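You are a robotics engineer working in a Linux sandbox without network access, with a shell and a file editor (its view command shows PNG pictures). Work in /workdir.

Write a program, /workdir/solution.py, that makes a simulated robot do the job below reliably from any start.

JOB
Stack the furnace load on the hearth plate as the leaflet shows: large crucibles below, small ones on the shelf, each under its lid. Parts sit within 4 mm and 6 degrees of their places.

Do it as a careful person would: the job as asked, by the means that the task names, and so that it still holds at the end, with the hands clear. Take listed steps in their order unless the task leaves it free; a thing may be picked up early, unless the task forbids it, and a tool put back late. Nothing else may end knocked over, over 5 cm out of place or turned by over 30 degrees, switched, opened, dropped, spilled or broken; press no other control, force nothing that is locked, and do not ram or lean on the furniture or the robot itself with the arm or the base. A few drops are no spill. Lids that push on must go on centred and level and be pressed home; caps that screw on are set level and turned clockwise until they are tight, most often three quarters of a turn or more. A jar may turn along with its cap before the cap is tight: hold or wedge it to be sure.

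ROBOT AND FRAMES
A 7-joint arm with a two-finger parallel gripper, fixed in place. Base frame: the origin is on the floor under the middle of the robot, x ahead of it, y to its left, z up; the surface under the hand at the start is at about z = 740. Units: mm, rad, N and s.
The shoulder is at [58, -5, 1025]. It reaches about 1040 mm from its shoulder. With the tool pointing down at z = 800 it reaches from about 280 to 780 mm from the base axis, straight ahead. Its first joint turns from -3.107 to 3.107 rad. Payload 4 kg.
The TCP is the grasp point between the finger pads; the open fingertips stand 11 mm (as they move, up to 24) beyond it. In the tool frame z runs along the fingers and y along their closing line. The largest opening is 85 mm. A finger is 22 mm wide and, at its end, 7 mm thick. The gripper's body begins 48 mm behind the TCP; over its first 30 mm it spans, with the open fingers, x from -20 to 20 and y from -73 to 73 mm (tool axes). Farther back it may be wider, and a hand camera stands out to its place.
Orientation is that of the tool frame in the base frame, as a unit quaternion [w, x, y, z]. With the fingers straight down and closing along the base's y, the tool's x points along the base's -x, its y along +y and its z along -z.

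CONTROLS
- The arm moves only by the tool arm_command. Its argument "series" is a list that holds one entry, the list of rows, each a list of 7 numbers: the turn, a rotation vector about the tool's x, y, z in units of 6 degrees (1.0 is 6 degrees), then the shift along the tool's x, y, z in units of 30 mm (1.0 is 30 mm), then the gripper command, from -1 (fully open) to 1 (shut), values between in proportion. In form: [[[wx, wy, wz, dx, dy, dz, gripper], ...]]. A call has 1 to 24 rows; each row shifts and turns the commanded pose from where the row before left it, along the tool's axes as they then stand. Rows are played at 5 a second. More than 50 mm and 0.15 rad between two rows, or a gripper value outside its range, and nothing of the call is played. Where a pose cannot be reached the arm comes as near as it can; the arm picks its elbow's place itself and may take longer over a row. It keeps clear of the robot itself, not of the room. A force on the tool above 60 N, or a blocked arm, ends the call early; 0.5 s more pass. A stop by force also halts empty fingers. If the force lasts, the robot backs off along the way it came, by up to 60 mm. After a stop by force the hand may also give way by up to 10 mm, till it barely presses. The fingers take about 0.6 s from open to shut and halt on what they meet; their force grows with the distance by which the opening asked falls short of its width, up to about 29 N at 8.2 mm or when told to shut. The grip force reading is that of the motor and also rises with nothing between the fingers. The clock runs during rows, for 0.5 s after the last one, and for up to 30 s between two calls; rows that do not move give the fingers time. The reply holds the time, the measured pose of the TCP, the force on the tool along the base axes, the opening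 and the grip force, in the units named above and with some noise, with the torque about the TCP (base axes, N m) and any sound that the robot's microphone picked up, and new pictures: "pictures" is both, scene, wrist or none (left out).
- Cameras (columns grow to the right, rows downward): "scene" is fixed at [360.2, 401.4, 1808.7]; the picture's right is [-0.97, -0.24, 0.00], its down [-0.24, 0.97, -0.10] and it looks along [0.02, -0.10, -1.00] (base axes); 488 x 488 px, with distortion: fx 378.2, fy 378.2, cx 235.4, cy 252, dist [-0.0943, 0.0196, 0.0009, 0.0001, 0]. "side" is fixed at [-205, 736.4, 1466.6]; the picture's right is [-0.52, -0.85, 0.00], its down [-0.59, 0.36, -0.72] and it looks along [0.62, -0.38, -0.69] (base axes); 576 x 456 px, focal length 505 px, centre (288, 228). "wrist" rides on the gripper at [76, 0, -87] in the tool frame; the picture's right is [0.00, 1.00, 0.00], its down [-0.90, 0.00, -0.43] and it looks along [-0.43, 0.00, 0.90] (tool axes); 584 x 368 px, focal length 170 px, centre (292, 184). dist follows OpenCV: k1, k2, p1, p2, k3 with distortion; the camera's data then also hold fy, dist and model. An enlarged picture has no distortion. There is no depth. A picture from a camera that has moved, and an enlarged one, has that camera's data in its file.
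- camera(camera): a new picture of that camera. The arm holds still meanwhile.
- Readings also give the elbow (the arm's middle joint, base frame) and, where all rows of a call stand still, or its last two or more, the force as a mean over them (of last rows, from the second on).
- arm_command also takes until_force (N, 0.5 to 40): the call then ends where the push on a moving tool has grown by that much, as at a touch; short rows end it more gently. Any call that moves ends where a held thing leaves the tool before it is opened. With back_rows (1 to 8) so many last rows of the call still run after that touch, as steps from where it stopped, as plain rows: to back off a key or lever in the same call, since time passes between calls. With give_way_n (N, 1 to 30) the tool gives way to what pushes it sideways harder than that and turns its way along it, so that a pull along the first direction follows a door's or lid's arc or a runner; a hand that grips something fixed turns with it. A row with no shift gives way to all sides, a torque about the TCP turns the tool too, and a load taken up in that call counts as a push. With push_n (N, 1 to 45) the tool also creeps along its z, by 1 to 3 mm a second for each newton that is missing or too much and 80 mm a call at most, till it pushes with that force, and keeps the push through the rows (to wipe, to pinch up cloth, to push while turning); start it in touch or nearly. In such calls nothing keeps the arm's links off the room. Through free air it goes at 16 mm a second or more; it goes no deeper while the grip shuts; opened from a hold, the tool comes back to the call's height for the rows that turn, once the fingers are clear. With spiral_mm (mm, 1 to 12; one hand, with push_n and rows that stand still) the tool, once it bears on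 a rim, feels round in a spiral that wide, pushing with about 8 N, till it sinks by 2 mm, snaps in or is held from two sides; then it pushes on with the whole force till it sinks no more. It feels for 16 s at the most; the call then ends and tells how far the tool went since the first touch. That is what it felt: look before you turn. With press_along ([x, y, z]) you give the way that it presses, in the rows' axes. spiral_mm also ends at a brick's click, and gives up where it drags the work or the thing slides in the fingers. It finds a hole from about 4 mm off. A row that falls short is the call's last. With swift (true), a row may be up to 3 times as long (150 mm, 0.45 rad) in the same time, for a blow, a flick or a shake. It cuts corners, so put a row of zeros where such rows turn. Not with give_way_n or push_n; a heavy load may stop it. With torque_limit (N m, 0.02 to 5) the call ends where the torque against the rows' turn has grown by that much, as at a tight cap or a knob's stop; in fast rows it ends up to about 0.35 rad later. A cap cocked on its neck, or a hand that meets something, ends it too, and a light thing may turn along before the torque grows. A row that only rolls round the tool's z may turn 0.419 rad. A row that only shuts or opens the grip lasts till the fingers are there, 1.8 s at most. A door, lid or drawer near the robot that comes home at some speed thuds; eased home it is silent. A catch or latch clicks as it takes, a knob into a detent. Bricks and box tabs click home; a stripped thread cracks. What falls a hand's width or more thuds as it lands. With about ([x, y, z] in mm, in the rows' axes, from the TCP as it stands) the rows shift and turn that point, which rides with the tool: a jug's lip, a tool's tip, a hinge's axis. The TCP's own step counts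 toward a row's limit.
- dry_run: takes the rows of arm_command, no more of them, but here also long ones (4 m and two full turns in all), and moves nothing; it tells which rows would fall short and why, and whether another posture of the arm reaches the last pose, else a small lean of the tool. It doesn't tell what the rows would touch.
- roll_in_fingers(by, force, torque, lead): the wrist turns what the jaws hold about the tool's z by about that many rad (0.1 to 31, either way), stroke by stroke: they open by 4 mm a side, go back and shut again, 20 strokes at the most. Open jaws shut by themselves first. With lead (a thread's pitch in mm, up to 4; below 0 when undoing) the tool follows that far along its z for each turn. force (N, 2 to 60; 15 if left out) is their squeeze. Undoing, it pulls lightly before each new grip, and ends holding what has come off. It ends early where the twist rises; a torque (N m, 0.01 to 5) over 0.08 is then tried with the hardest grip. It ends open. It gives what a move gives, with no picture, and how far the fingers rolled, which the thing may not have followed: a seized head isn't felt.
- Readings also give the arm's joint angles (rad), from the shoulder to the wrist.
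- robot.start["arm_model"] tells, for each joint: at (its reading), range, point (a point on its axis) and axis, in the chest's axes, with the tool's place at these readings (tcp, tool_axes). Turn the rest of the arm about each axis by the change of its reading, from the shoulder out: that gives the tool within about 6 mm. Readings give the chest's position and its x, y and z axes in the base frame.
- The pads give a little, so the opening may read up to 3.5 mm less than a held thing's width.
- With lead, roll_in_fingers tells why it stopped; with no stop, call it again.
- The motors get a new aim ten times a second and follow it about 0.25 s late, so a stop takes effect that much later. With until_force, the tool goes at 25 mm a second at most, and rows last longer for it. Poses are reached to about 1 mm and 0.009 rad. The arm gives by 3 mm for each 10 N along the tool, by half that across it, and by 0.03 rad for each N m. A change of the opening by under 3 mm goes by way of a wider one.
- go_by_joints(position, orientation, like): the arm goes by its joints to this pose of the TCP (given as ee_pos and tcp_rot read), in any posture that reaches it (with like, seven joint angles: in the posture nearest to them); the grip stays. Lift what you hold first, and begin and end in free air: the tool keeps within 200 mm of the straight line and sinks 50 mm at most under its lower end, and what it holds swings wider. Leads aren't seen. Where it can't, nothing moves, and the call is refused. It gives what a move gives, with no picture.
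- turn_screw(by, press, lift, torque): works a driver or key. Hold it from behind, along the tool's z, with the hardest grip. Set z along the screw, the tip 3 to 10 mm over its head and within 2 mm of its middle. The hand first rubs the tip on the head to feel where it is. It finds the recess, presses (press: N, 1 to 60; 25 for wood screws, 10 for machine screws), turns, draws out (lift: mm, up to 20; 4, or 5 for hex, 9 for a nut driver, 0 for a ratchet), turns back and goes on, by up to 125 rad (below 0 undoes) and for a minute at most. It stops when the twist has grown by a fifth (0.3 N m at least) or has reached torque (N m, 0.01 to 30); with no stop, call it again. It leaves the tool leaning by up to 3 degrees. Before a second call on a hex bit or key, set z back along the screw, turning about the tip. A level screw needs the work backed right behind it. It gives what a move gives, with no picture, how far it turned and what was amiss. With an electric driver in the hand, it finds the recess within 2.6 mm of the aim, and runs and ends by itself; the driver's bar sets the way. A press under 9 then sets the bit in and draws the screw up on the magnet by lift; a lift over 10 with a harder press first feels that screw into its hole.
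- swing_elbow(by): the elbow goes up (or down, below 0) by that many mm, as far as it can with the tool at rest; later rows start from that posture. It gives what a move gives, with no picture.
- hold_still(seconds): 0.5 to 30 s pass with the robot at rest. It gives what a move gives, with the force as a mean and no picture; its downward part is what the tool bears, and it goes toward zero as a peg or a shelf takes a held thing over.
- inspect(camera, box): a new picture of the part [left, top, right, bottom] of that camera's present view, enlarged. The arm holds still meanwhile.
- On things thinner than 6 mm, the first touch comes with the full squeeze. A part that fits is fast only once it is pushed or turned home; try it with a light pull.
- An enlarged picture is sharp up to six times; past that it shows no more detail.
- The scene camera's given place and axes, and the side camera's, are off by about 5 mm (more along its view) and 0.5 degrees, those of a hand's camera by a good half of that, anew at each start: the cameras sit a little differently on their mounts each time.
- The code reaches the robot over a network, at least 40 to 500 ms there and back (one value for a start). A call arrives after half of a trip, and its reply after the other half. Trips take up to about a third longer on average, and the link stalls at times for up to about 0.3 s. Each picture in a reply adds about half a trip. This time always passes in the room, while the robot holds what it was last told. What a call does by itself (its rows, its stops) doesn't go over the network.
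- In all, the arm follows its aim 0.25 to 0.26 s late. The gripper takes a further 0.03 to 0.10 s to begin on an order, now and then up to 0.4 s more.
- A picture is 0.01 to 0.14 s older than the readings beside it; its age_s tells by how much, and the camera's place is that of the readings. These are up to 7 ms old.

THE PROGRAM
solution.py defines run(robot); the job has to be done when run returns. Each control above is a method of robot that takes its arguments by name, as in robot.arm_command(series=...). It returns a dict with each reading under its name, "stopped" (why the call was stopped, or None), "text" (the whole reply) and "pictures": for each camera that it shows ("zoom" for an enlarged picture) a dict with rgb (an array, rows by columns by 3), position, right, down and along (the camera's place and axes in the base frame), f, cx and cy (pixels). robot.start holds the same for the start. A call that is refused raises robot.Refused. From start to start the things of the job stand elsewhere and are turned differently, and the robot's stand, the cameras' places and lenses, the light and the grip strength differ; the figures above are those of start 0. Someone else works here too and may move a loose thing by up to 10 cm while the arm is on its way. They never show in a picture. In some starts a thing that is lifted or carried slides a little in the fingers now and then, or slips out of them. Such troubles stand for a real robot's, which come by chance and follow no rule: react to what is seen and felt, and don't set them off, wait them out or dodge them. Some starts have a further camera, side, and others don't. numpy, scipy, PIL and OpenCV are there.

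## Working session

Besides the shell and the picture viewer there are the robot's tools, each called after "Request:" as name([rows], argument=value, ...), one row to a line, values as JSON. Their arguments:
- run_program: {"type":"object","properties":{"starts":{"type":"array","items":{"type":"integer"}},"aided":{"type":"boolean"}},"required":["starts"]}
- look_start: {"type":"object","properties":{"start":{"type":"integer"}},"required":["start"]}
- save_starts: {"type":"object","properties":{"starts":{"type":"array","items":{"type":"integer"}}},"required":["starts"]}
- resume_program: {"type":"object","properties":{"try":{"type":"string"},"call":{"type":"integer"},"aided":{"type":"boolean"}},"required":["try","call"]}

Start 0 reads:
t: 0.0
ee_pos: [421.1, 117.4, 1087.9]
tcp_rot: [0.001, 0.0, 1.0, 0.001]
contact_force: [0.1, -0.4, 0.2]
ft_torque: [0.01, 0.03, -0.01]
width: 85.2
grasp_force: 0.0
joint angles: [-0.436, 0.288, -0.995, 1.522, 0.241, 1.463, 2.576]
elbow: [160.8, -57.1, 1431.9]
chest position: [-0.1, 0.1, 1024.8]
chest axes: [[1.0, -0.0002, 0.0], [0.0002, 1.0, 0.0], [0.0, 0.0, 1.0]]
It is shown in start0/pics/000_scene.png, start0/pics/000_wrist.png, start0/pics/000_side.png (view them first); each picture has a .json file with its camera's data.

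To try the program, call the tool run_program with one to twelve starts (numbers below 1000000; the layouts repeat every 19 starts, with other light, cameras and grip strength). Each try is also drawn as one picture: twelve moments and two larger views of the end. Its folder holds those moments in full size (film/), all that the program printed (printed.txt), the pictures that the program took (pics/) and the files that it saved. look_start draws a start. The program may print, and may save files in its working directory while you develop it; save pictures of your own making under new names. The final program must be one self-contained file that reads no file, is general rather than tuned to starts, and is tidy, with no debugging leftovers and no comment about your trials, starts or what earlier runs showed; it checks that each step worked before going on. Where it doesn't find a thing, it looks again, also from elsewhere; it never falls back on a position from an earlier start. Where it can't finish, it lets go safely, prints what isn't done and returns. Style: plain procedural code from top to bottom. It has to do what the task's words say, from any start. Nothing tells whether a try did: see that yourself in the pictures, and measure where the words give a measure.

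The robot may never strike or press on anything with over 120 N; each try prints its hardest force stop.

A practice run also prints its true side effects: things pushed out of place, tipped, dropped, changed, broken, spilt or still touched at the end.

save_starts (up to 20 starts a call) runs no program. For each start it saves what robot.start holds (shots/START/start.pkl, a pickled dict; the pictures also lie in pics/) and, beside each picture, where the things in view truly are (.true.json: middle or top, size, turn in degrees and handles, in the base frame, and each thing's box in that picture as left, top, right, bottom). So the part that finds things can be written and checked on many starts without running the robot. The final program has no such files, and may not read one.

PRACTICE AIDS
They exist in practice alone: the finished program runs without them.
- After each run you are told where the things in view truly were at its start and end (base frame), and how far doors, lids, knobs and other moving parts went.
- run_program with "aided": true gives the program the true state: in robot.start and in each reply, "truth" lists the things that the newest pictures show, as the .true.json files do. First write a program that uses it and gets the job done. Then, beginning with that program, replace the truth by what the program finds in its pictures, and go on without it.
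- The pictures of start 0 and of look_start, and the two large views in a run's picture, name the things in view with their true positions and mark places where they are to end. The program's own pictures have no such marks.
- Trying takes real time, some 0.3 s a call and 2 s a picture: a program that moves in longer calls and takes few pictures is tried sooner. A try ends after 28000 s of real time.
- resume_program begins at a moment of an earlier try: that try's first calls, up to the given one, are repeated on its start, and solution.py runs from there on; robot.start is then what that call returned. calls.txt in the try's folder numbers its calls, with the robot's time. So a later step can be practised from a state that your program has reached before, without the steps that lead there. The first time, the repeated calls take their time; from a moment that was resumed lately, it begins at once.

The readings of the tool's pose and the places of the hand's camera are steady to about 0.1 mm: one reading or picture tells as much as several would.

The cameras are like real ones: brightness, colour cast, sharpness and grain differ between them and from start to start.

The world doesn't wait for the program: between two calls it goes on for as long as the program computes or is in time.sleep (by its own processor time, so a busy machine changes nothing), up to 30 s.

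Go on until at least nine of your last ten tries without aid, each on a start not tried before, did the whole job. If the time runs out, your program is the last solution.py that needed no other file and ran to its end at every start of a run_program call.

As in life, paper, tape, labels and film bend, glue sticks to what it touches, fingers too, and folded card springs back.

```bash
cd /workdir; ls -laR . | head -50; cat start0/pics/*.json
```

```text
.:
total 16
drwxr-xr-x  4 agent agent 4096 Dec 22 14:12 .
drwxr-xr-x 22 root  root  4096 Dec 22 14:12 ..
drwxr-xr-x  2 agent agent 4096 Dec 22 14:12 pics
drwxr-xr-x  3 agent agent 4096 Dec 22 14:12 start0

./pics:
total 8
drwxr-xr-x 2 agent agent 4096 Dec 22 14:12 .
drwxr-xr-x 4 agent agent 4096 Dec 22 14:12 ..

./start0:
total 12
drwxr-xr-x 3 agent agent 4096 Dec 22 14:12 .
drwxr-xr-x 4 agent agent 4096 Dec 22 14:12 ..
drwxr-xr-x 2 agent agent 4096 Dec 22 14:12 pics

./start0/pics:
total 1020
drwxr-xr-x 2 agent agent   4096 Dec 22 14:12 .
drwxr-xr-x 3 agent agent   4096 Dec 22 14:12 ..
-rw-r--r-- 1 agent agent    275 Jan  1  1970 000_scene.json
-rw-r--r-- 1 agent agent 343414 Jan  1  1970 000_scene.png
-rw-r--r-- 1 agent agent    198 Jan  1  1970 000_side.json
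-rw-r--r-- 1 agent agent 362654 Jan  1  1970 000_side.png
-rw-r--r-- 1 agent agent    191 Jan  1  1970 000_wrist.json
-rw-r--r-- 1 agent agent 312960 Jan  1  1970 000_wrist.png
{"position": [360.2, 401.4, 1808.7], "right": [-0.9704, -0.2415, 0.0], "down": [-0.2403, 0.9657, -0.0988], "along": [0.0239, -0.0959, -0.9951], "f": 378.2, "cx": 235.4, "cy": 252.0, "fy": 378.2, "dist": [-0.0943, 0.0196, 0.0009, 0.0001, 0], "model": "radial", "age_s": 0.115}{"position": [-205.0, 736.4, 1466.6], "right": [-0.5233, -0.8521, 0.0], "down": [-0.5882, 0.3613, -0.7235], "along": [0.6165, -0.3786, -0.6903], "f": 504.6, "cx": 288.0, "cy": 228.0, "age_s": 0.093}{"position": [344.4, 117.1, 1174.7], "right": [-0.001, 1.0, 0.0025], "down": [0.902, -0.0001, 0.4317], "along": [0.4317, 0.0027, -0.902], "f": 170.1, "cx": 292.0, "cy": 184.0, "age_s": 0.123}
```

View /workdir/start0/pics/000_scene.png

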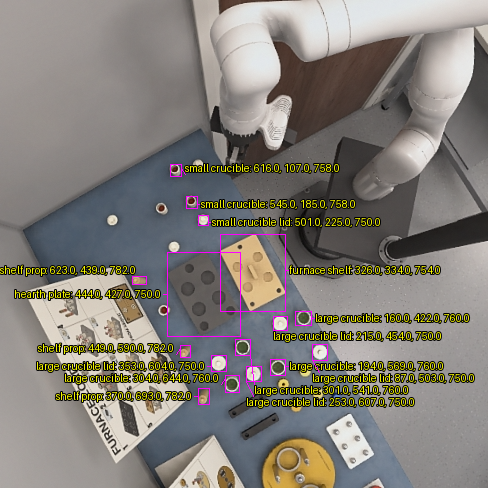

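View /workdir/start0/pics/000_wrist.png

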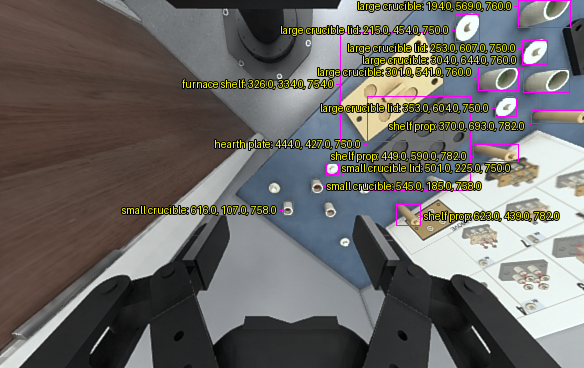

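View /workdir/start0/pics/000_side.png

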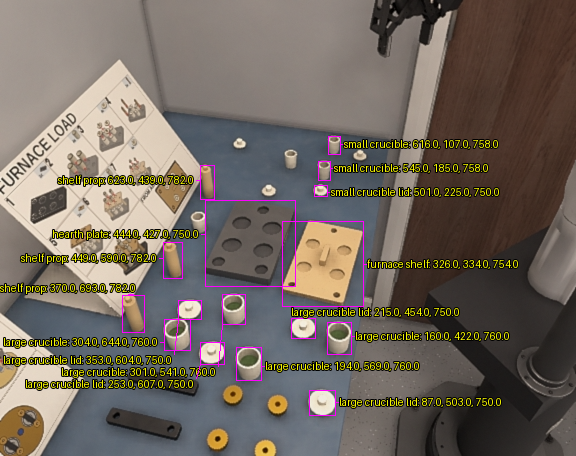

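Request:
save_starts(starts=[0,1,2,3,4,5,6,7,8,9,10,11,12,13,14,15,16,17,18])

```text
shots/0: start.pkl, pics/000_scene.true.json, pics/000_wrist.true.json, pics/000_side.true.json
shots/1: start.pkl, pics/000_scene.true.json, pics/000_wrist.true.json, pics/000_side.true.json
shots/2: start.pkl, pics/000_scene.true.json, pics/000_wrist.true.json, pics/000_side.true.json
shots/3: start.pkl, pics/000_scene.true.json, pics/000_wrist.true.json, pics/000_side.true.json
shots/4: start.pkl, pics/000_scene.true.json, pics/000_wrist.true.json, pics/000_side.true.json
shots/5: start.pkl, pics/000_scene.true.json, pics/000_wrist.true.json, pics/000_side.true.json
shots/6: start.pkl, pics/000_scene.true.json, pics/000_wrist.true.json, pics/000_side.true.json
shots/7: start.pkl, pics/000_scene.true.json, pics/000_wrist.true.json, pics/000_side.true.json
shots/8: start.pkl, pics/000_scene.true.json, pics/000_wrist.true.json, pics/000_side.true.json
shots/9: start.pkl, pics/000_scene.true.json, pics/000_wrist.true.json, pics/000_side.true.json
shots/10: start.pkl, pics/000_scene.true.json, pics/000_wrist.true.json, pics/000_side.true.json
shots/11: start.pkl, pics/000_scene.true.json, pics/000_wrist.true.json, pics/000_side.true.json
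shots/12: start.pkl, pics/000_scene.true.json, pics/000_wrist.true.json, pics/000_side.true.json
shots/13: start.pkl, pics/000_scene.true.json, pics/000_wrist.true.json, pics/000_side.true.json
shots/14: start.pkl, pics/000_scene.true.json, pics/000_wrist.true.json, pics/000_side.true.json
shots/15: start.pkl, pics/000_scene.true.json, pics/000_wrist.true.json, pics/000_side.true.json
shots/16: start.pkl, pics/000_scene.true.json, pics/000_wrist.true.json, pics/000_side.true.json
shots/17: start.pkl, pics/000_scene.true.json, pics/000_wrist.true.json, pics/000_side.true.json
shots/18: start.pkl, pics/000_scene.true.json, pics/000_wrist.true.json, pics/000_side.true.json
```

```bash
cd /workdir; nproc; free -g; python3 -V; python3 -c "import cv2,numpy,scipy;print(cv2.__version__,numpy.__version__,scipy.__version__)"; pip list 2>/dev/null
```

```text
2
               total        used        free      shared  buff/cache   available
Mem:               3           0           3           0           0           3
Swap:              0           0           0
Python 3.13.15
4.12.0 2.3.5 1.16.1
```

```bash
cd /workdir; ls shots/0/pics; cat shots/0/pics/000_scene.true.json; echo; python3 -c "
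import pickle
s=pickle.load(open('shots/0/start.pkl','rb'))
for k,v in s.items():
    if k=='pictures':
        for c,p in v.items(): print(c,{a:(b if a!='rgb' else b.shape) for a,b in p.items()})
    else: print(k,v)
"
```

```text
000_scene.json
000_scene.png
000_scene.true.json
000_side.json
000_side.png
000_side.true.json
000_wrist.json
000_wrist.png
000_wrist.true.json
{"time_s": 0.0, "things": [{"name": "hearth plate", "centre": [444.0, 427.0, 750.0], "size": [200.0, 128.0, 20.0], "yaw": -45.0, "tilt": 0, "foot_top_z": [740.0, 760.0], "box": [167, 252, 240, 336]}, {"name": "furnace shelf", "centre": [326.0, 334.0, 754.0], "size": [190.0, 114.0, 28.0], "yaw": -48.0, "tilt": 0, "foot_top_z": [740.0, 768.0], "box": [220, 234, 285, 311]}, {"name": "shelf prop", "centre": [449.0, 590.0, 782.0], "size": [22.0, 22.0, 84.0], "yaw": -147.0, "tilt": 0, "foot_top_z": [740.0, 824.0], "box": [180, 345, 190, 357]}, {"name": "shelf prop", "centre": [623.0, 439.0, 782.0], "size": [22.0, 22.0, 84.0], "yaw": 120.0, "tilt": 0, "foot_top_z": [740.0, 824.0], "box": [132, 276, 146, 284]}, {"name": "shelf prop", "centre": [370.0, 693.0, 782.0], "size": [22.0, 22.0, 84.0], "yaw": -1.0, "tilt": 0, "foot_top_z": [740.0, 824.0], "box": [198, 388, 209, 404]}, {"name": "large crucible", "centre": [160.0, 422.0, 760.0], "size": [38.0, 37.0, 40.0], "yaw": -66.0, "tilt": 0, "foot_top_z": [740.0, 780.0], "box": [295, 311, 311, 325]}, {"name": "large crucible lid", "centre": [215.0, 454.0, 750.0], "size": [40.0, 40.0, 20.0], "yaw": 40.0, "tilt": 0, "foot_top_z": [740.0, 760.0], "box": [273, 316, 287, 330]}, {"name": "large crucible", "centre": [194.0, 569.0, 760.0], "size": [38.0, 37.0, 40.0], "yaw": 44.0, "tilt": 0, "foot_top_z": [740.0, 780.0], "box": [270, 359, 285, 375]}, {"name": "large crucible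 lid", "centre": [87.0, 503.0, 750.0], "size": [40.0, 40.0, 20.0], "yaw": 73.0, "tilt": 0, "foot_top_z": [740.0, 760.0], "box": [312, 344, 327, 360]}, {"name": "large crucible", "centre": [301.0, 541.0, 760.0], "size": [38.0, 37.0, 40.0], "yaw": 49.0, "tilt": 0, "foot_top_z": [740.0, 780.0], "box": [235, 339, 250, 355]}, {"name": "large crucible lid", "centre": [353.0, 604.0, 750.0], "size": [40.0, 40.0, 20.0], "yaw": 162.0, "tilt": 0, "foot_top_z": [740.0, 760.0], "box": [211, 355, 226, 371]}, {"name": "large crucible", "centre": [304.0, 644.0, 760.0], "size": [38.0, 37.0, 40.0], "yaw": -131.0, "tilt": 0, "foot_top_z": [740.0, 780.0], "box": [225, 375, 239, 392]}, {"name": "large crucible lid", "centre": [253.0, 607.0, 750.0], "size": [40.0, 40.0, 20.0], "yaw": 42.0, "tilt": 0, "foot_top_z": [740.0, 760.0], "box": [246, 366, 261, 381]}, {"name": "small crucible", "centre": [545.0, 185.0, 758.0], "size": [28.0, 26.0, 36.0], "yaw": 1.0, "tilt": 0, "foot_top_z": [740.0, 776.0], "box": [186, 196, 197, 208]}, {"name": "small crucible lid", "centre": [501.0, 225.0, 750.0], "size": [30.0, 30.0, 20.0], "yaw": 176.0, "tilt": 0, "foot_top_z": [740.0, 760.0], "box": [198, 215, 208, 225]}, {"name": "small crucible", "centre": [616.0, 107.0, 758.0], "size": [28.0, 26.0, 36.0], "yaw": 25.0, "tilt": 0, "foot_top_z": [740.0, 776.0], "box": [170, 164, 181, 176]}]}
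stopped None
text t: 0.0
ee_pos: [421.1, 117.4, 1087.9]
tcp_rot: [0.001, 0.0, 1.0, 0.001]
contact_force: [0.1, -0.4, 0.2]
ft_torque: [0.01, 0.03, -0.01]
width: 85.2
grasp_force: 0.0
joint angles: [-0.436, 0.288, -0.995, 1.522, 0.241, 1.463, 2.576]
elbow: [160.8, -57.1, 1431.9]
chest position: [-0.1, 0.1, 1024.8]
chest axes: [[1.0, -0.0002, 0.0], [0.0002, 1.0, 0.0], [0.0, 0.0, 1.0]]
t 0.0
ee_pos [421.1, 117.4, 1087.9]
tcp_rot [0.001, 0.0, 1.0, 0.001]
contact_force [0.1, -0.4, 0.2]
ft_torque [0.01, 0.03, -0.01]
width 85.2
grasp_force 0.0
joint angles [-0.436, 0.288, -0.995, 1.522, 0.241, 1.463, 2.576]
elbow [160.8, -57.1, 1431.9]
chest position [-0.1, 0.1, 1024.8]
chest axes [[1.0, -0.0002, 0.0], [0.0002, 1.0, 0.0], [0.0, 0.0, 1.0]]
scene {'position': array([ 360.2,  401.4, 1808.7]), 'right': array([-0.9704, -0.2415,  0.    ]), 'down': array([-0.2403,  0.9657, -0.0988]), 'along': array([ 0.0239, -0.0959, -0.9951]), 'f': 378.2, 'cx': 235.4, 'cy': 252.0, 'fy': 378.2, 'dist': array([-0.0943,  0.0196,  0.0009,  0.0001,  0.    ]), 'model': 'radial', 'age_s': 0.115, 'rgb': (488, 488, 3)}
wrist {'position': array([ 344.4,  117.1, 1174.7]), 'right': array([-0.001 ,  1.    ,  0.0025]), 'down': array([ 9.020e-01, -1.000e-04,  4.317e-01]), 'along': array([ 0.4317,  0.0027, -0.902 ]), 'f': 170.1, 'cx': 292.0, 'cy': 184.0, 'age_s': 0.123, 'rgb': (368, 584, 3)}
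side {'position': array([-205. ,  736.4, 1466.6]), 'right': array([-0.5233, -0.8521,  0.    ]), 'down': array([-0.5882,  0.3613, -0.7235]), 'along': array([ 0.6165, -0.3786, -0.6903]), 'f': 504.6, 'cx': 288.0, 'cy': 228.0, 'age_s': 0.093, 'rgb': (456, 576, 3)}
arm_model {'at': [-0.43651, 0.28798, -0.99414, 1.5214, 0.24173, 1.46189, 2.57628], 'range': [[-3.05433, 3.05433], [-2.19911, 2.19911], [-3.05433, 3.05433], [0.03491, 2.53073], [-3.05433, 3.05433], [-2.04204, 2.04204], [-3.05433, 3.05433]], 'point': [[60.0, 0.0, -128.4], [57.7, -4.9, 0.0], [109.2, -35.9, 201.7], [160.2, -55.9, 405.0], [332.0, 60.4, 384.1], [420.9, 116.9, 372.8], [421.0, 117.2, 205.3]], 'axis': [[0.0, 0.0, 1.0], [0.4227, 0.9063, 0.0], [-0.2574, 0.1201, -0.9588], [-0.498, 0.8338, 0.2381], [-0.8398, -0.5322, 0.1072], [-0.5353, 0.8447, 0.0002], [-0.0012, -0.001, 1.0]], 'slides': [False, False, False, False, False, False, False], 'tcp': [421.2, 117.4, 63.3], 'tool_axes': [[-1.0, 0.0005, -0.0012], [0.0005, 1.0, 0.001], [0.0012, 0.001, -1.0]]}
```

```bash
cd /workdir; python3 -c "
import pickle,json,glob,numpy as np
from PIL import Image
for s in range(19):
    st=pickle.load(open(f'shots/{s}/start.pkl','rb'))
    print(s,st['ee_pos'],st['tcp_rot'],st['chest position'],st['joint angles'])
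    for c,p in st['pictures'].items(): print('   ',c,p['position'],p['along'],p['f'],p['rgb'].shape,p.get('dist'))
    T={}
    for f in glob.glob(f'shots/{s}/pics/*.true.json'):
        for t in json.load(open(f))['things']:
            T[(t['name'],tuple(t['centre']))]=t
    for k,t in sorted(T.items()): print('      ',t['name'],t['centre'],t['size'],t['yaw'],t['tilt'],int(np.hypot(*t['centre'][:2])))
" > /tmp/all.txt; head -150 /tmp/all.txt
python3 -c "
import pickle,numpy as np
from PIL import Image
ims=[pickle.load(open(f'/workdir/shots/{s}/start.pkl','rb'))['pictures']['scene']['rgb'] for s in range(19)]
for k in range(2):
  W=Image.new('RGB',(488*4,488*3))
  for i,im in enumerate(ims[k*12:k*12+12]): W.paste(Image.fromarray(im),(488*(i%4),488*(i//4)))
  W.save(f'/workdir/pics/scenes{k}.png')
"
```

```text
0 [421.1, 117.4, 1087.9] [0.001, 0.0, 1.0, 0.001] [-0.1, 0.1, 1024.8] [-0.436, 0.288, -0.995, 1.522, 0.241, 1.463, 2.576]
    scene [ 360.2  401.4 1808.7] [ 0.0239 -0.0959 -0.9951] 378.2 (488, 488, 3) [-0.0943  0.0196  0.0009  0.0001  0.    ]
    wrist [ 344.4  117.1 1174.7] [ 0.4317  0.0027 -0.902 ] 170.1 (368, 584, 3) None
    side [-205.   736.4 1466.6] [ 0.6165 -0.3786 -0.6903] 504.6 (456, 576, 3) None
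       furnace shelf [326.0, 334.0, 754.0] [190.0, 114.0, 28.0] -48.0 0 466
       hearth plate [444.0, 427.0, 750.0] [200.0, 128.0, 20.0] -45.0 0 616
       large crucible [160.0, 422.0, 760.0] [38.0, 37.0, 40.0] -66.0 0 451
       large crucible [194.0, 569.0, 760.0] [38.0, 37.0, 40.0] 44.0 0 601
       large crucible [301.0, 541.0, 760.0] [38.0, 37.0, 40.0] 49.0 0 619
       large crucible [304.0, 644.0, 760.0] [38.0, 37.0, 40.0] -131.0 0 712
       large crucible lid [87.0, 503.0, 750.0] [40.0, 40.0, 20.0] 73.0 0 510
       large crucible lid [215.0, 454.0, 750.0] [40.0, 40.0, 20.0] 40.0 0 502
       large crucible lid [253.0, 607.0, 750.0] [40.0, 40.0, 20.0] 42.0 0 657
       large crucible lid [353.0, 604.0, 750.0] [40.0, 40.0, 20.0] 162.0 0 699
       shelf prop [370.0, 693.0, 782.0] [22.0, 22.0, 84.0] -1.0 0 785
       shelf prop [449.0, 590.0, 782.0] [22.0, 22.0, 84.0] -147.0 0 741
       shelf prop [623.0, 439.0, 782.0] [22.0, 22.0, 84.0] 120.0 0 762
       small crucible [545.0, 185.0, 758.0] [28.0, 26.0, 36.0] 1.0 0 575
       small crucible [616.0, 107.0, 758.0] [28.0, 26.0, 36.0] 25.0 0 625
       small crucible lid [501.0, 225.0, 750.0] [30.0, 30.0, 20.0] 176.0 0 549
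1 [473.7, 266.2, 1002.2] [0.0, 0.0, 1.0, 0.0] [0.1, 0.1, 1024.9] [0.38, 0.492, -0.305, 1.379, 0.148, 1.293, 2.449]
    scene [ 611.2  586.1 1761.4] [-0.1195 -0.2931 -0.9486] 470.3 (488, 488, 3) [-0.0943  0.0196  0.0009  0.0001  0.    ]
    wrist [ 397.2  266.  1088.8] [ 0.4294  0.0014 -0.9031] 170.1 (368, 584, 3) None
    side [-176.1  486.8 1435.8] [ 0.742  -0.1559 -0.652 ] 531.5 (456, 576, 3) None
       furnace shelf [487.0, 196.0, 754.0] [190.0, 114.0, 28.0] -43.0 0 524
       hearth plate [558.0, 334.0, 750.0] [200.0, 128.0, 20.0] -44.0 0 650
       large crucible [224.0, 375.0, 760.0] [38.0, 37.0, 40.0] 150.0 0 436
       large crucible [315.0, 277.0, 760.0] [38.0, 37.0, 40.0] -42.0 0 419
       large crucible [335.0, 491.0, 760.0] [38.0, 37.0, 40.0] 83.0 0 594
       large crucible [393.0, 435.0, 760.0] [38.0, 37.0, 40.0] -28.0 0 586
       large crucible lid [306.0, 390.0, 750.0] [40.0, 40.0, 20.0] -71.0 0 495
       large crucible lid [379.0, 339.0, 750.0] [40.0, 40.0, 20.0] 28.0 0 508
       large crucible lid [439.0, 519.0, 750.0] [40.0, 40.0, 20.0] -34.0 0 679
       large crucible lid [463.0, 658.0, 750.0] [40.0, 40.0, 20.0] 100.0 0 804
       shelf prop [567.0, 500.0, 782.0] [22.0, 22.0, 84.0] -156.0 0 755
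       shelf prop [619.0, 440.0, 782.0] [22.0, 22.0, 84.0] 39.0 0 759
       shelf prop [669.0, 223.0, 782.0] [22.0, 22.0, 84.0] 24.0 0 705
       small crucible [633.0, 86.0, 758.0] [28.0, 26.0, 36.0] 128.0 0 638
       small crucible [641.0, 160.0, 758.0] [28.0, 26.0, 36.0] 22.0 0 660
       small crucible lid [639.0, -47.0, 750.0] [30.0, 30.0, 20.0] -114.0 0 640
2 [211.7, 408.3, 1056.6] [0.0, 0.0, 1.0, 0.0] [0.1, -0.1, 1024.6] [1.211, 0.305, -0.002, 1.456, 0.0, 1.379, 1.929]
    scene [  41.6  190.8 2079.7] [ 0.2334  0.2173 -0.9478] 604.9 (488, 488, 3) [-0.0943  0.0196  0.0009  0.0001  0.    ]
    wrist [ 135.5  408.7 1143.4] [ 4.306e-01 -7.000e-04 -9.025e-01] 170.1 (368, 584, 3) None
    side [-652.5  732.4 1600.5] [ 0.7474 -0.1999 -0.6335] 626.4 (456, 576, 3) None
       furnace shelf [281.0, 409.0, 754.0] [190.0, 114.0, 28.0] -38.0 0 496
       hearth plate [395.0, 555.0, 750.0] [200.0, 128.0, 20.0] -40.0 0 681
       large crucible [62.0, 570.0, 760.0] [38.0, 37.0, 40.0] 66.0 0 573
       large crucible [121.0, 619.0, 760.0] [38.0, 37.0, 40.0] -40.0 0 630
       large crucible [234.0, 600.0, 760.0] [38.0, 37.0, 40.0] 23.0 0 644
       large crucible [276.0, 790.0, 760.0] [38.0, 37.0, 40.0] -102.0 0 836
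       large crucible lid [-11.0, 615.0, 750.0] [40.0, 40.0, 20.0] -23.0 0 615
       large crucible lid [174.0, 531.0, 750.0] [40.0, 40.0, 20.0] -168.0 0 558
       large crucible lid [240.0, 727.0, 750.0] [40.0, 40.0, 20.0] -8.0 0 765
       large crucible lid [276.0, 651.0, 750.0] [40.0, 40.0, 20.0] 33.0 0 707
       shelf prop [340.0, 702.0, 782.0] [22.0, 22.0, 84.0] -120.0 0 780
       shelf prop [470.0, 324.0, 782.0] [22.0, 22.0, 84.0] -53.0 0 570
       shelf prop [503.0, 368.0, 782.0] [22.0, 22.0, 84.0] -65.0 0 623
       small crucible [517.0, 448.0, 758.0] [28.0, 26.0, 36.0] 132.0 0 684
       small crucible [636.0, 277.0, 758.0] [28.0, 26.0, 36.0] -22.0 0 693
       small crucible lid [388.0, 317.0, 750.0] [30.0, 30.0, 20.0] -47.0 0 501
3 [50.2, 457.2, 1033.1] [0.0, 0.0, 1.0, 0.0] [0.2, 0.1, 1024.8] [1.566, 0.37, -0.035, 1.44, 0.012, 1.332, 1.539]
    scene [  76.7  443.2 1768.5] [ 0.2164 -0.0484 -0.9751] 473.0 (488, 488, 3) [-0.0943  0.0196  0.0009  0.0001  0.    ]
    wrist [ -25.8  457.  1119.9] [ 4.309e-01 -1.000e-04 -9.025e-01] 170.1 (368, 584, 3) None
    side [-740.9  512.3 1519.4] [ 0.8343 -0.0749 -0.5462] 626.4 (456, 576, 3) None
       furnace shelf [298.0, 378.0, 754.0] [190.0, 114.0, 28.0] -45.0 0 481
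       hearth plate [405.0, 467.0, 750.0] [200.0, 128.0, 20.0] -45.0 0 618
       large crucible [178.0, 454.0, 760.0] [38.0, 37.0, 40.0] 43.0 0 487
       large crucible [227.0, 662.0, 760.0] [38.0, 37.0, 40.0] 179.0 0 699
       large crucible [287.0, 618.0, 760.0] [38.0, 37.0, 40.0] -58.0 0 681
       large crucible [296.0, 734.0, 760.0] [38.0, 37.0, 40.0] -8.0 0 791
       large crucible lid [39.0, 570.0, 750.0] [40.0, 40.0, 20.0] -45.0 0 571
       large crucible lid [129.0, 522.0, 750.0] [40.0, 40.0, 20.0] 3.0 0 537
       large crucible lid [196.0, 557.0, 750.0] [40.0, 40.0, 20.0] 64.0 0 590
       large crucible lid [375.0, 643.0, 750.0] [40.0, 40.0, 20.0] -103.0 0 744
       shelf prop [375.0, 274.0, 782.0] [22.0, 22.0, 84.0] 129.0 0 464
       shelf prop [488.0, 556.0, 782.0] [22.0, 22.0, 84.0] 74.0 0 739
       shelf prop [520.0, 387.0, 782.0] [22.0, 22.0, 84.0] 168.0 0 648
       small crucible [525.0, 299.0, 758.0] [28.0, 26.0, 36.0] -151.0 0 604
       small crucible [742.0, 457.0, 758.0] [28.0, 26.0, 36.0] -82.0 0 871
       small crucible lid [693.0, 338.0, 750.0] [30.0, 30.0, 20.0] 33.0 0 771
4 [398.7, 178.1, 1006.0] [0.0, 0.0, 1.0, 0.0] [0.0, 0.2, 1024.8] [-0.019, 0.283, -0.642, 1.724, 0.182, 1.196, 2.471]
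    scene [ 432.5  144.3 1703.7] [-0.0558  0.3068 -0.9501] 434.9 (488, 488, 3) [-0.0943  0.0196  0.0009  0.0001  0.    ]
    wrist [ 322.9  177.9 1092.9] [ 0.4306  0.0014 -0.9025] 170.1 (368, 584, 3) None
    side [-496.   707.7 1721.4] [ 0.6792 -0.1843 -0.7104] 626.4 (456, 576, 3) None
       furnace shelf [359.0, 375.0, 754.0] [190.0, 114.0, 28.0] -53.0 0 519
       hearth plate [432.0, 520.0, 750.0] [200.0, 128.0, 20.0] -47.0 0 676
       large crucible [43.0, 611.0, 760.0] [38.0, 37.0, 40.0] 80.0 0 612
       large crucible [196.0, 611.0, 760.0] [38.0, 37.0, 40.0] -67.0 0 641
       large crucible [288.0, 626.0, 760.0] [38.0, 37.0, 40.0] 49.0 0 689
       large crucible [310.0, 725.0, 760.0] [38.0, 37.0, 40.0] 62.0 0 788
       large crucible lid [169.0, 529.0, 750.0] [40.0, 40.0, 20.0] -103.0 0 555
       large crucible lid [254.0, 683.0, 750.0] [40.0, 40.0, 20.0] 29.0 0 728
       large crucible lid [270.0, 500.0, 750.0] [40.0, 40.0, 20.0] 111.0 0 568
       large crucible lid [362.0, 660.0, 750.0] [40.0, 40.0, 20.0] 35.0 0 752
       shelf prop [432.0, 654.0, 782.0] [22.0, 22.0, 84.0] -141.0 0 783
       shelf prop [578.0, 350.0, 782.0] [22.0, 22.0, 84.0] -66.0 0 675
       shelf prop [703.0, 333.0, 782.0] [22.0, 22.0, 84.0] -108.0 0 777
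       small crucible [445.0, 238.0, 758.0] [28.0, 26.0, 36.0] 2.0 0 504
       small crucible [655.0, 455.0, 758.0] [28.0, 26.0, 36.0] -142.0 0 797
       small crucible lid [614.0, 505.0, 750.0] [30.0, 30.0, 20.0] -101.0 0 794
5 [245.3, 339.2, 1010.5] [0.0, 0.0, 1.0, 0.0] [0.0, -0.0, 1024.9] [1.061, 0.225, -0.009, 1.719, 0.002, 1.197, 2.072]
    scene [ 348.7  451.1 1757.2] [-0.0153 -0.1341 -0.9908] 429.7 (488, 488, 3) [-0.0943  0.0196  0.0009  0.0001  0.    ]
    wrist [ 169.   340.  1097.6] [ 4.320e-01 -8.000e-04 -9.018e-01] 170.1 (368, 584, 3) None
    side [-703.6  383.7 1530.2] [ 0.8401 -0.0382 -0.5412] 626.4 (456, 576, 3) None
       furnace shelf [290.0, 305.0, 754.0] [190.0, 114.0, 28.0] -38.0 0 420
       hearth plate [385.0, 429.0, 750.0] [200.0, 128.0, 20.0] -49.0 0 576
       large crucible [171.0, 530.0, 760.0] [38.0, 37.0, 40.0] 31.0 0 556
       large crucible [174.0, 388.0, 760.0] [38.0, 37.0, 40.0] 120.0 0 425
       large crucible [266.0, 506.0, 760.0] [38.0, 37.0, 40.0] 45.0 0 571
       large crucible [267.0, 634.0, 760.0] [38.0, 37.0, 40.0] 40.0 0 687
       large crucible lid [130.0, 449.0, 750.0] [40.0, 40.0, 20.0] 53.0 0 467
       large crucible lid [202.0, 461.0, 750.0] [40.0, 40.0, 20.0] 139.0 0 503
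       large crucible lid [225.0, 590.0, 750.0] [40.0, 40.0, 20.0] 44.0 0 631
       large crucible lid [302.0, 574.0, 750.0] [40.0, 40.0, 20.0] -179.0 0 648
       shelf prop [338.0, 691.0, 782.0] [22.0, 22.0, 84.0] -68.0 0 769
       shelf prop [347.0, 630.0, 782.0] [22.0, 22.0, 84.0] 89.0 0 719
       shelf prop [417.0, 189.0, 782.0] [22.0, 22.0, 84.0] 162.0 0 457
       small crucible [429.0, 90.0, 758.0] [28.0, 26.0, 36.0] -91.0 0 438
       small crucible [468.0, 258.0, 758.0] [28.0, 26.0, 36.0] -14.0 0 534
       small crucible lid [501.0, 333.0, 750.0] [30.0, 30.0, 20.0] -91.0 0 601
6 [491.0, 319.2, 987.3] [0.0, 0.0, 1.0, 0.0] [0.1, 0.0, 1024.8] [0.529, 0.595, -0.194, 1.234, 0.112, 1.321, 2.424]
    scene [ 182.3  421.  1795.5] [ 0.1966  0.0453 -0.9794] 533.2 (488, 488, 3) [-0.0943  0.0196  0.0009  0.0001  0.    ]
    wrist [ 415.2  319.  1074. ] [ 4.301e-01  5.000e-04 -9.028e-01] 170.1 (368, 584, 3) None
    side [-703.   483.6 2179.3] [ 0.6108 -0.002  -0.7918] 626.4 (456, 576, 3) None
       furnace shelf [310.0, 424.0, 754.0] [190.0, 114.0, 28.0] -40.0 0 525
       hearth plate [428.0, 519.0, 750.0] [200.0, 128.0, 20.0] -47.0 0 672
       large crucible [129.0, 522.0, 760.0] [38.0, 37.0, 40.0] -147.0 0 537
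       large crucible [172.0, 579.0, 760.0] [38.0, 37.0, 40.0] -162.0 0 604
       large crucible [306.0, 613.0, 760.0] [38.0, 37.0, 40.0] -101.0 0 685
       large crucible [322.0, 762.0, 760.0] [38.0, 37.0, 40.0] 135.0 0 827
       large crucible lid [37.0, 608.0, 750.0] [40.0, 40.0, 20.0] 117.0 0 609
       large crucible lid [224.0, 641.0, 750.0] [40.0, 40.0, 20.0] -51.0 0 679
       large crucible lid [256.0, 566.0, 750.0] [40.0, 40.0, 20.0] 45.0 0 621
       large crucible lid [283.0, 686.0, 750.0] [40.0, 40.0, 20.0] -29.0 0 742
       shelf prop [452.0, 680.0, 782.0] [22.0, 22.0, 84.0] 99.0 0 816
       shelf prop [535.0, 415.0, 782.0] [22.0, 22.0, 84.0] 51.0 0 677
       shelf prop [607.0, 335.0, 782.0] [22.0, 22.0, 84.0] -138.0 0 693
       small crucible [504.0, 274.0, 758.0] [28.0, 26.0, 36.0] -11.0 0 573
       small crucible [534.0, 567.0, 758.0] [28.0, 26.0, 36.0] 128.0 0 778
       small crucible lid [496.0, 178.0, 750.0] [30.0, 30.0, 20.0] 76.0 0 526
7 [304.9, 344.4, 1040.8] [0.0, 0.0, 1.0, 0.0] [-0.1, -0.1, 1024.8] [0.915, 0.286, -0.047, 1.538, 0.014, 1.319, 2.178]
    scene [ 337.2   23.8 1717.4] [ 0.1536  0.3551 -0.9221] 485.7 (488, 488, 3) [-0.0943  0.0196  0.0009  0.0001  0.    ]
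    wrist [ 228.6  344.8 1127.4] [ 4.315e-01  6.000e-04 -9.021e-01] 170.1 (368, 584, 3) None
    side [-142.3  640.4 1449.1] [ 0.6615 -0.28   -0.6957] 452.5 (456, 576, 3) None
       furnace shelf [425.0, 266.0, 754.0] [190.0, 114.0, 28.0] -53.0 0 501
       hearth plate [555.0, 392.0, 750.0] [200.0, 128.0, 20.0] -65.0 0 679
       large crucible [231.0, 458.0, 760.0] [38.0, 37.0, 40.0] 129.0 0 512
       large crucible [319.0, 378.0, 760.0] [38.0, 37.0, 40.0] -88.0 0 494
       large crucible [332.0, 519.0, 760.0] [38.0, 37.0, 40.0] -71.0 0 616
       large crucible [363.0, 581.0, 760.0] [38.0, 37.0, 40.0] 49.0 0 685
```

View /workdir/pics/scenes0.png

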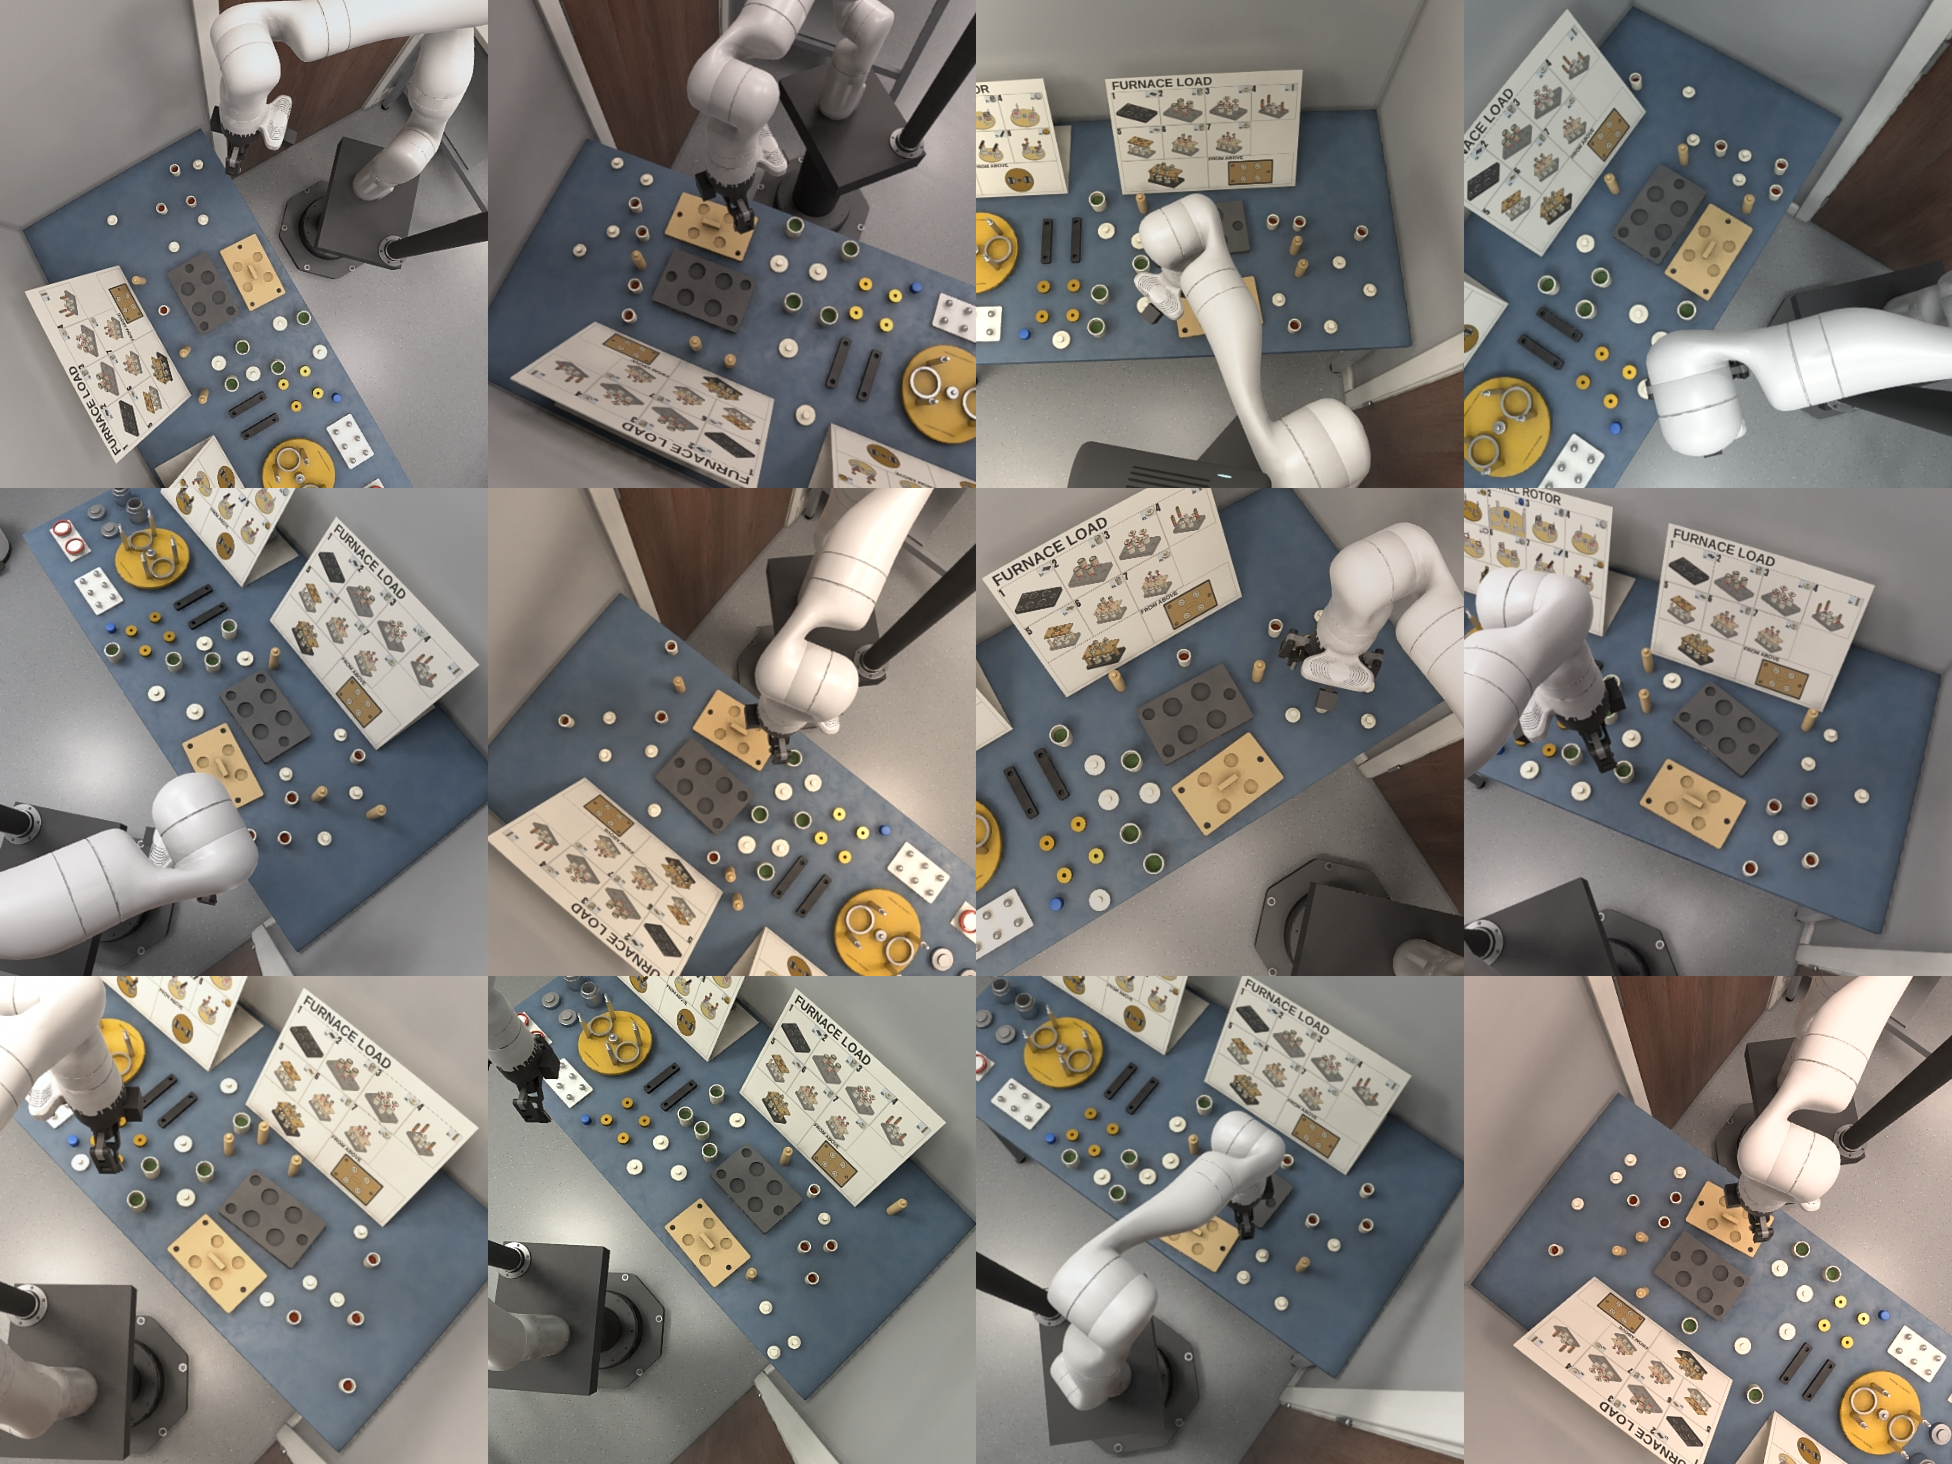

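View /workdir/pics/scenes1.png

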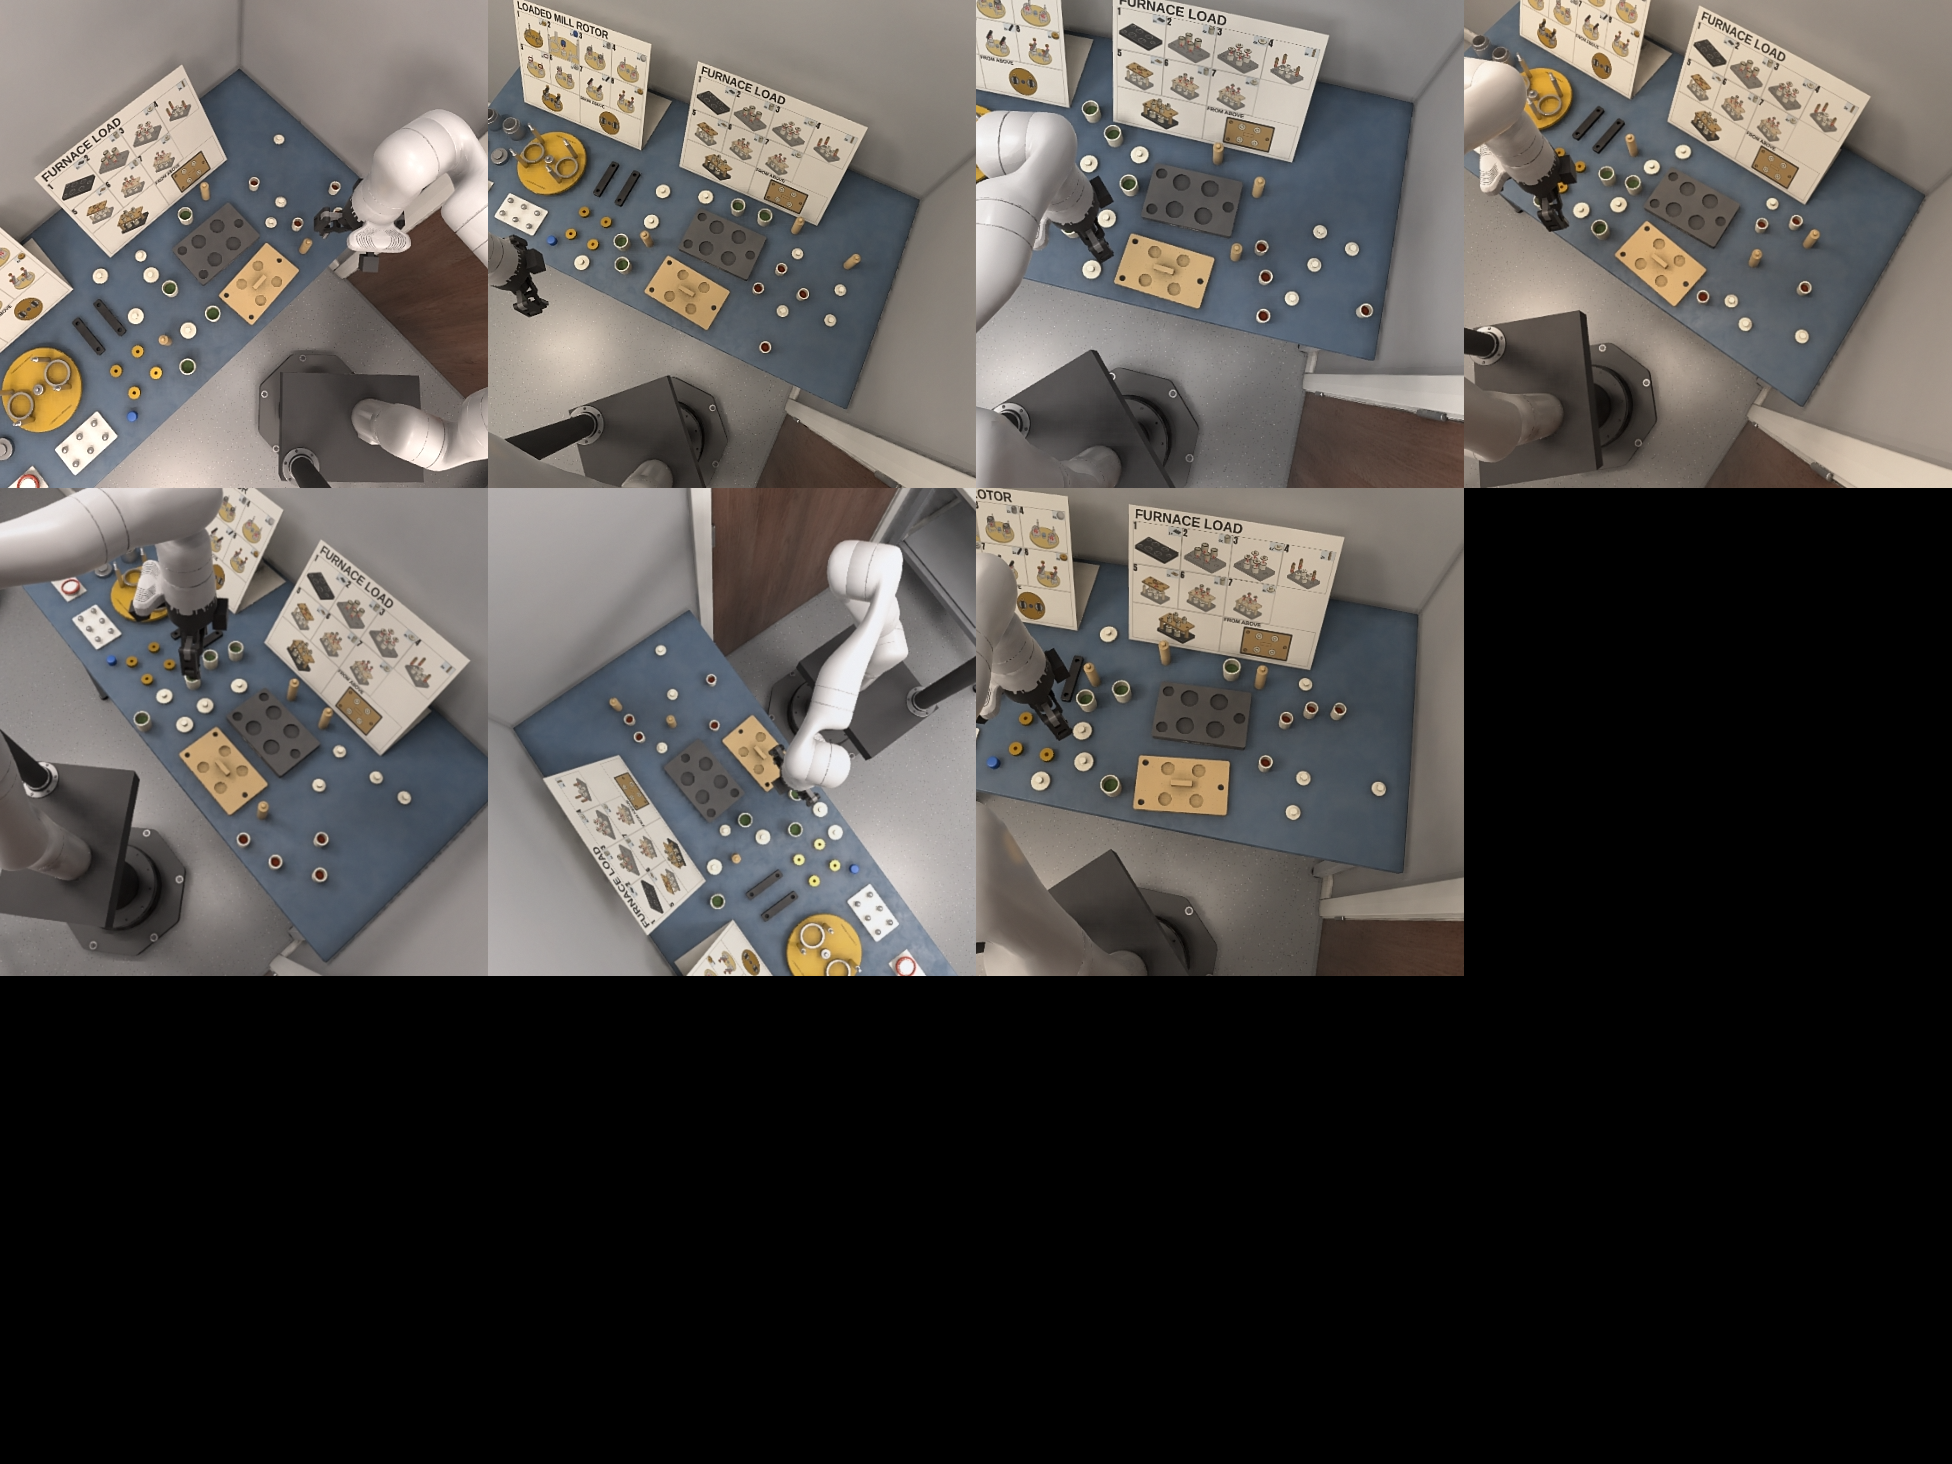

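```bash
cd /workdir; cat > solution.py <<'EOF'
import numpy as np, pickle, json
from PIL import Image
def run(robot):
    print(json.dumps(robot.start.get('truth')))
    k=0
    for cam,box in [('scene',[125,65,330,200]),('scene',[125,70,225,135]),('scene',[225,70,330,135]),('scene',[130,120,230,195]),('scene',[225,120,330,195]),
                    ('scene',[270,200,400,340]),('scene',[50,180,180,340])]:
        r=robot.inspect(camera=cam,box=box)
        p=r['pictures']['zoom']
        print(r['text'],{a:(b if a!='rgb' else b.shape) for a,b in p.items()})
        print(list(r.keys()))
        Image.fromarray(p['rgb']).save(f'z{k}.png');k+=1
    r=robot.inspect(camera='wrist',box=[200,100,380,280])
    print({a:(b if a!='rgb' else b.shape) for a,b in r['pictures']['zoom'].items()})
    r=robot.inspect(camera='wrist',box=[0,0,584,368])
    print({a:(b if a!='rgb' else b.shape) for a,b in r['pictures']['zoom'].items()})
    r=robot.inspect(camera='wrist',box=[260,160,320,220])
    print({a:(b if a!='rgb' else b.shape) for a,b in r['pictures']['zoom'].items()})
    r=robot.inspect(camera='wrist',box=[260,160,420,220])
    print({a:(b if a!='rgb' else b.shape) for a,b in r['pictures']['zoom'].items()})
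    r=robot.dry_run(series=[[[0,0,0,-3,10,5,-1],[0,0,0,-10,0,0,-1]]])
    print(r)
EOF
```

```text
(no output)
```

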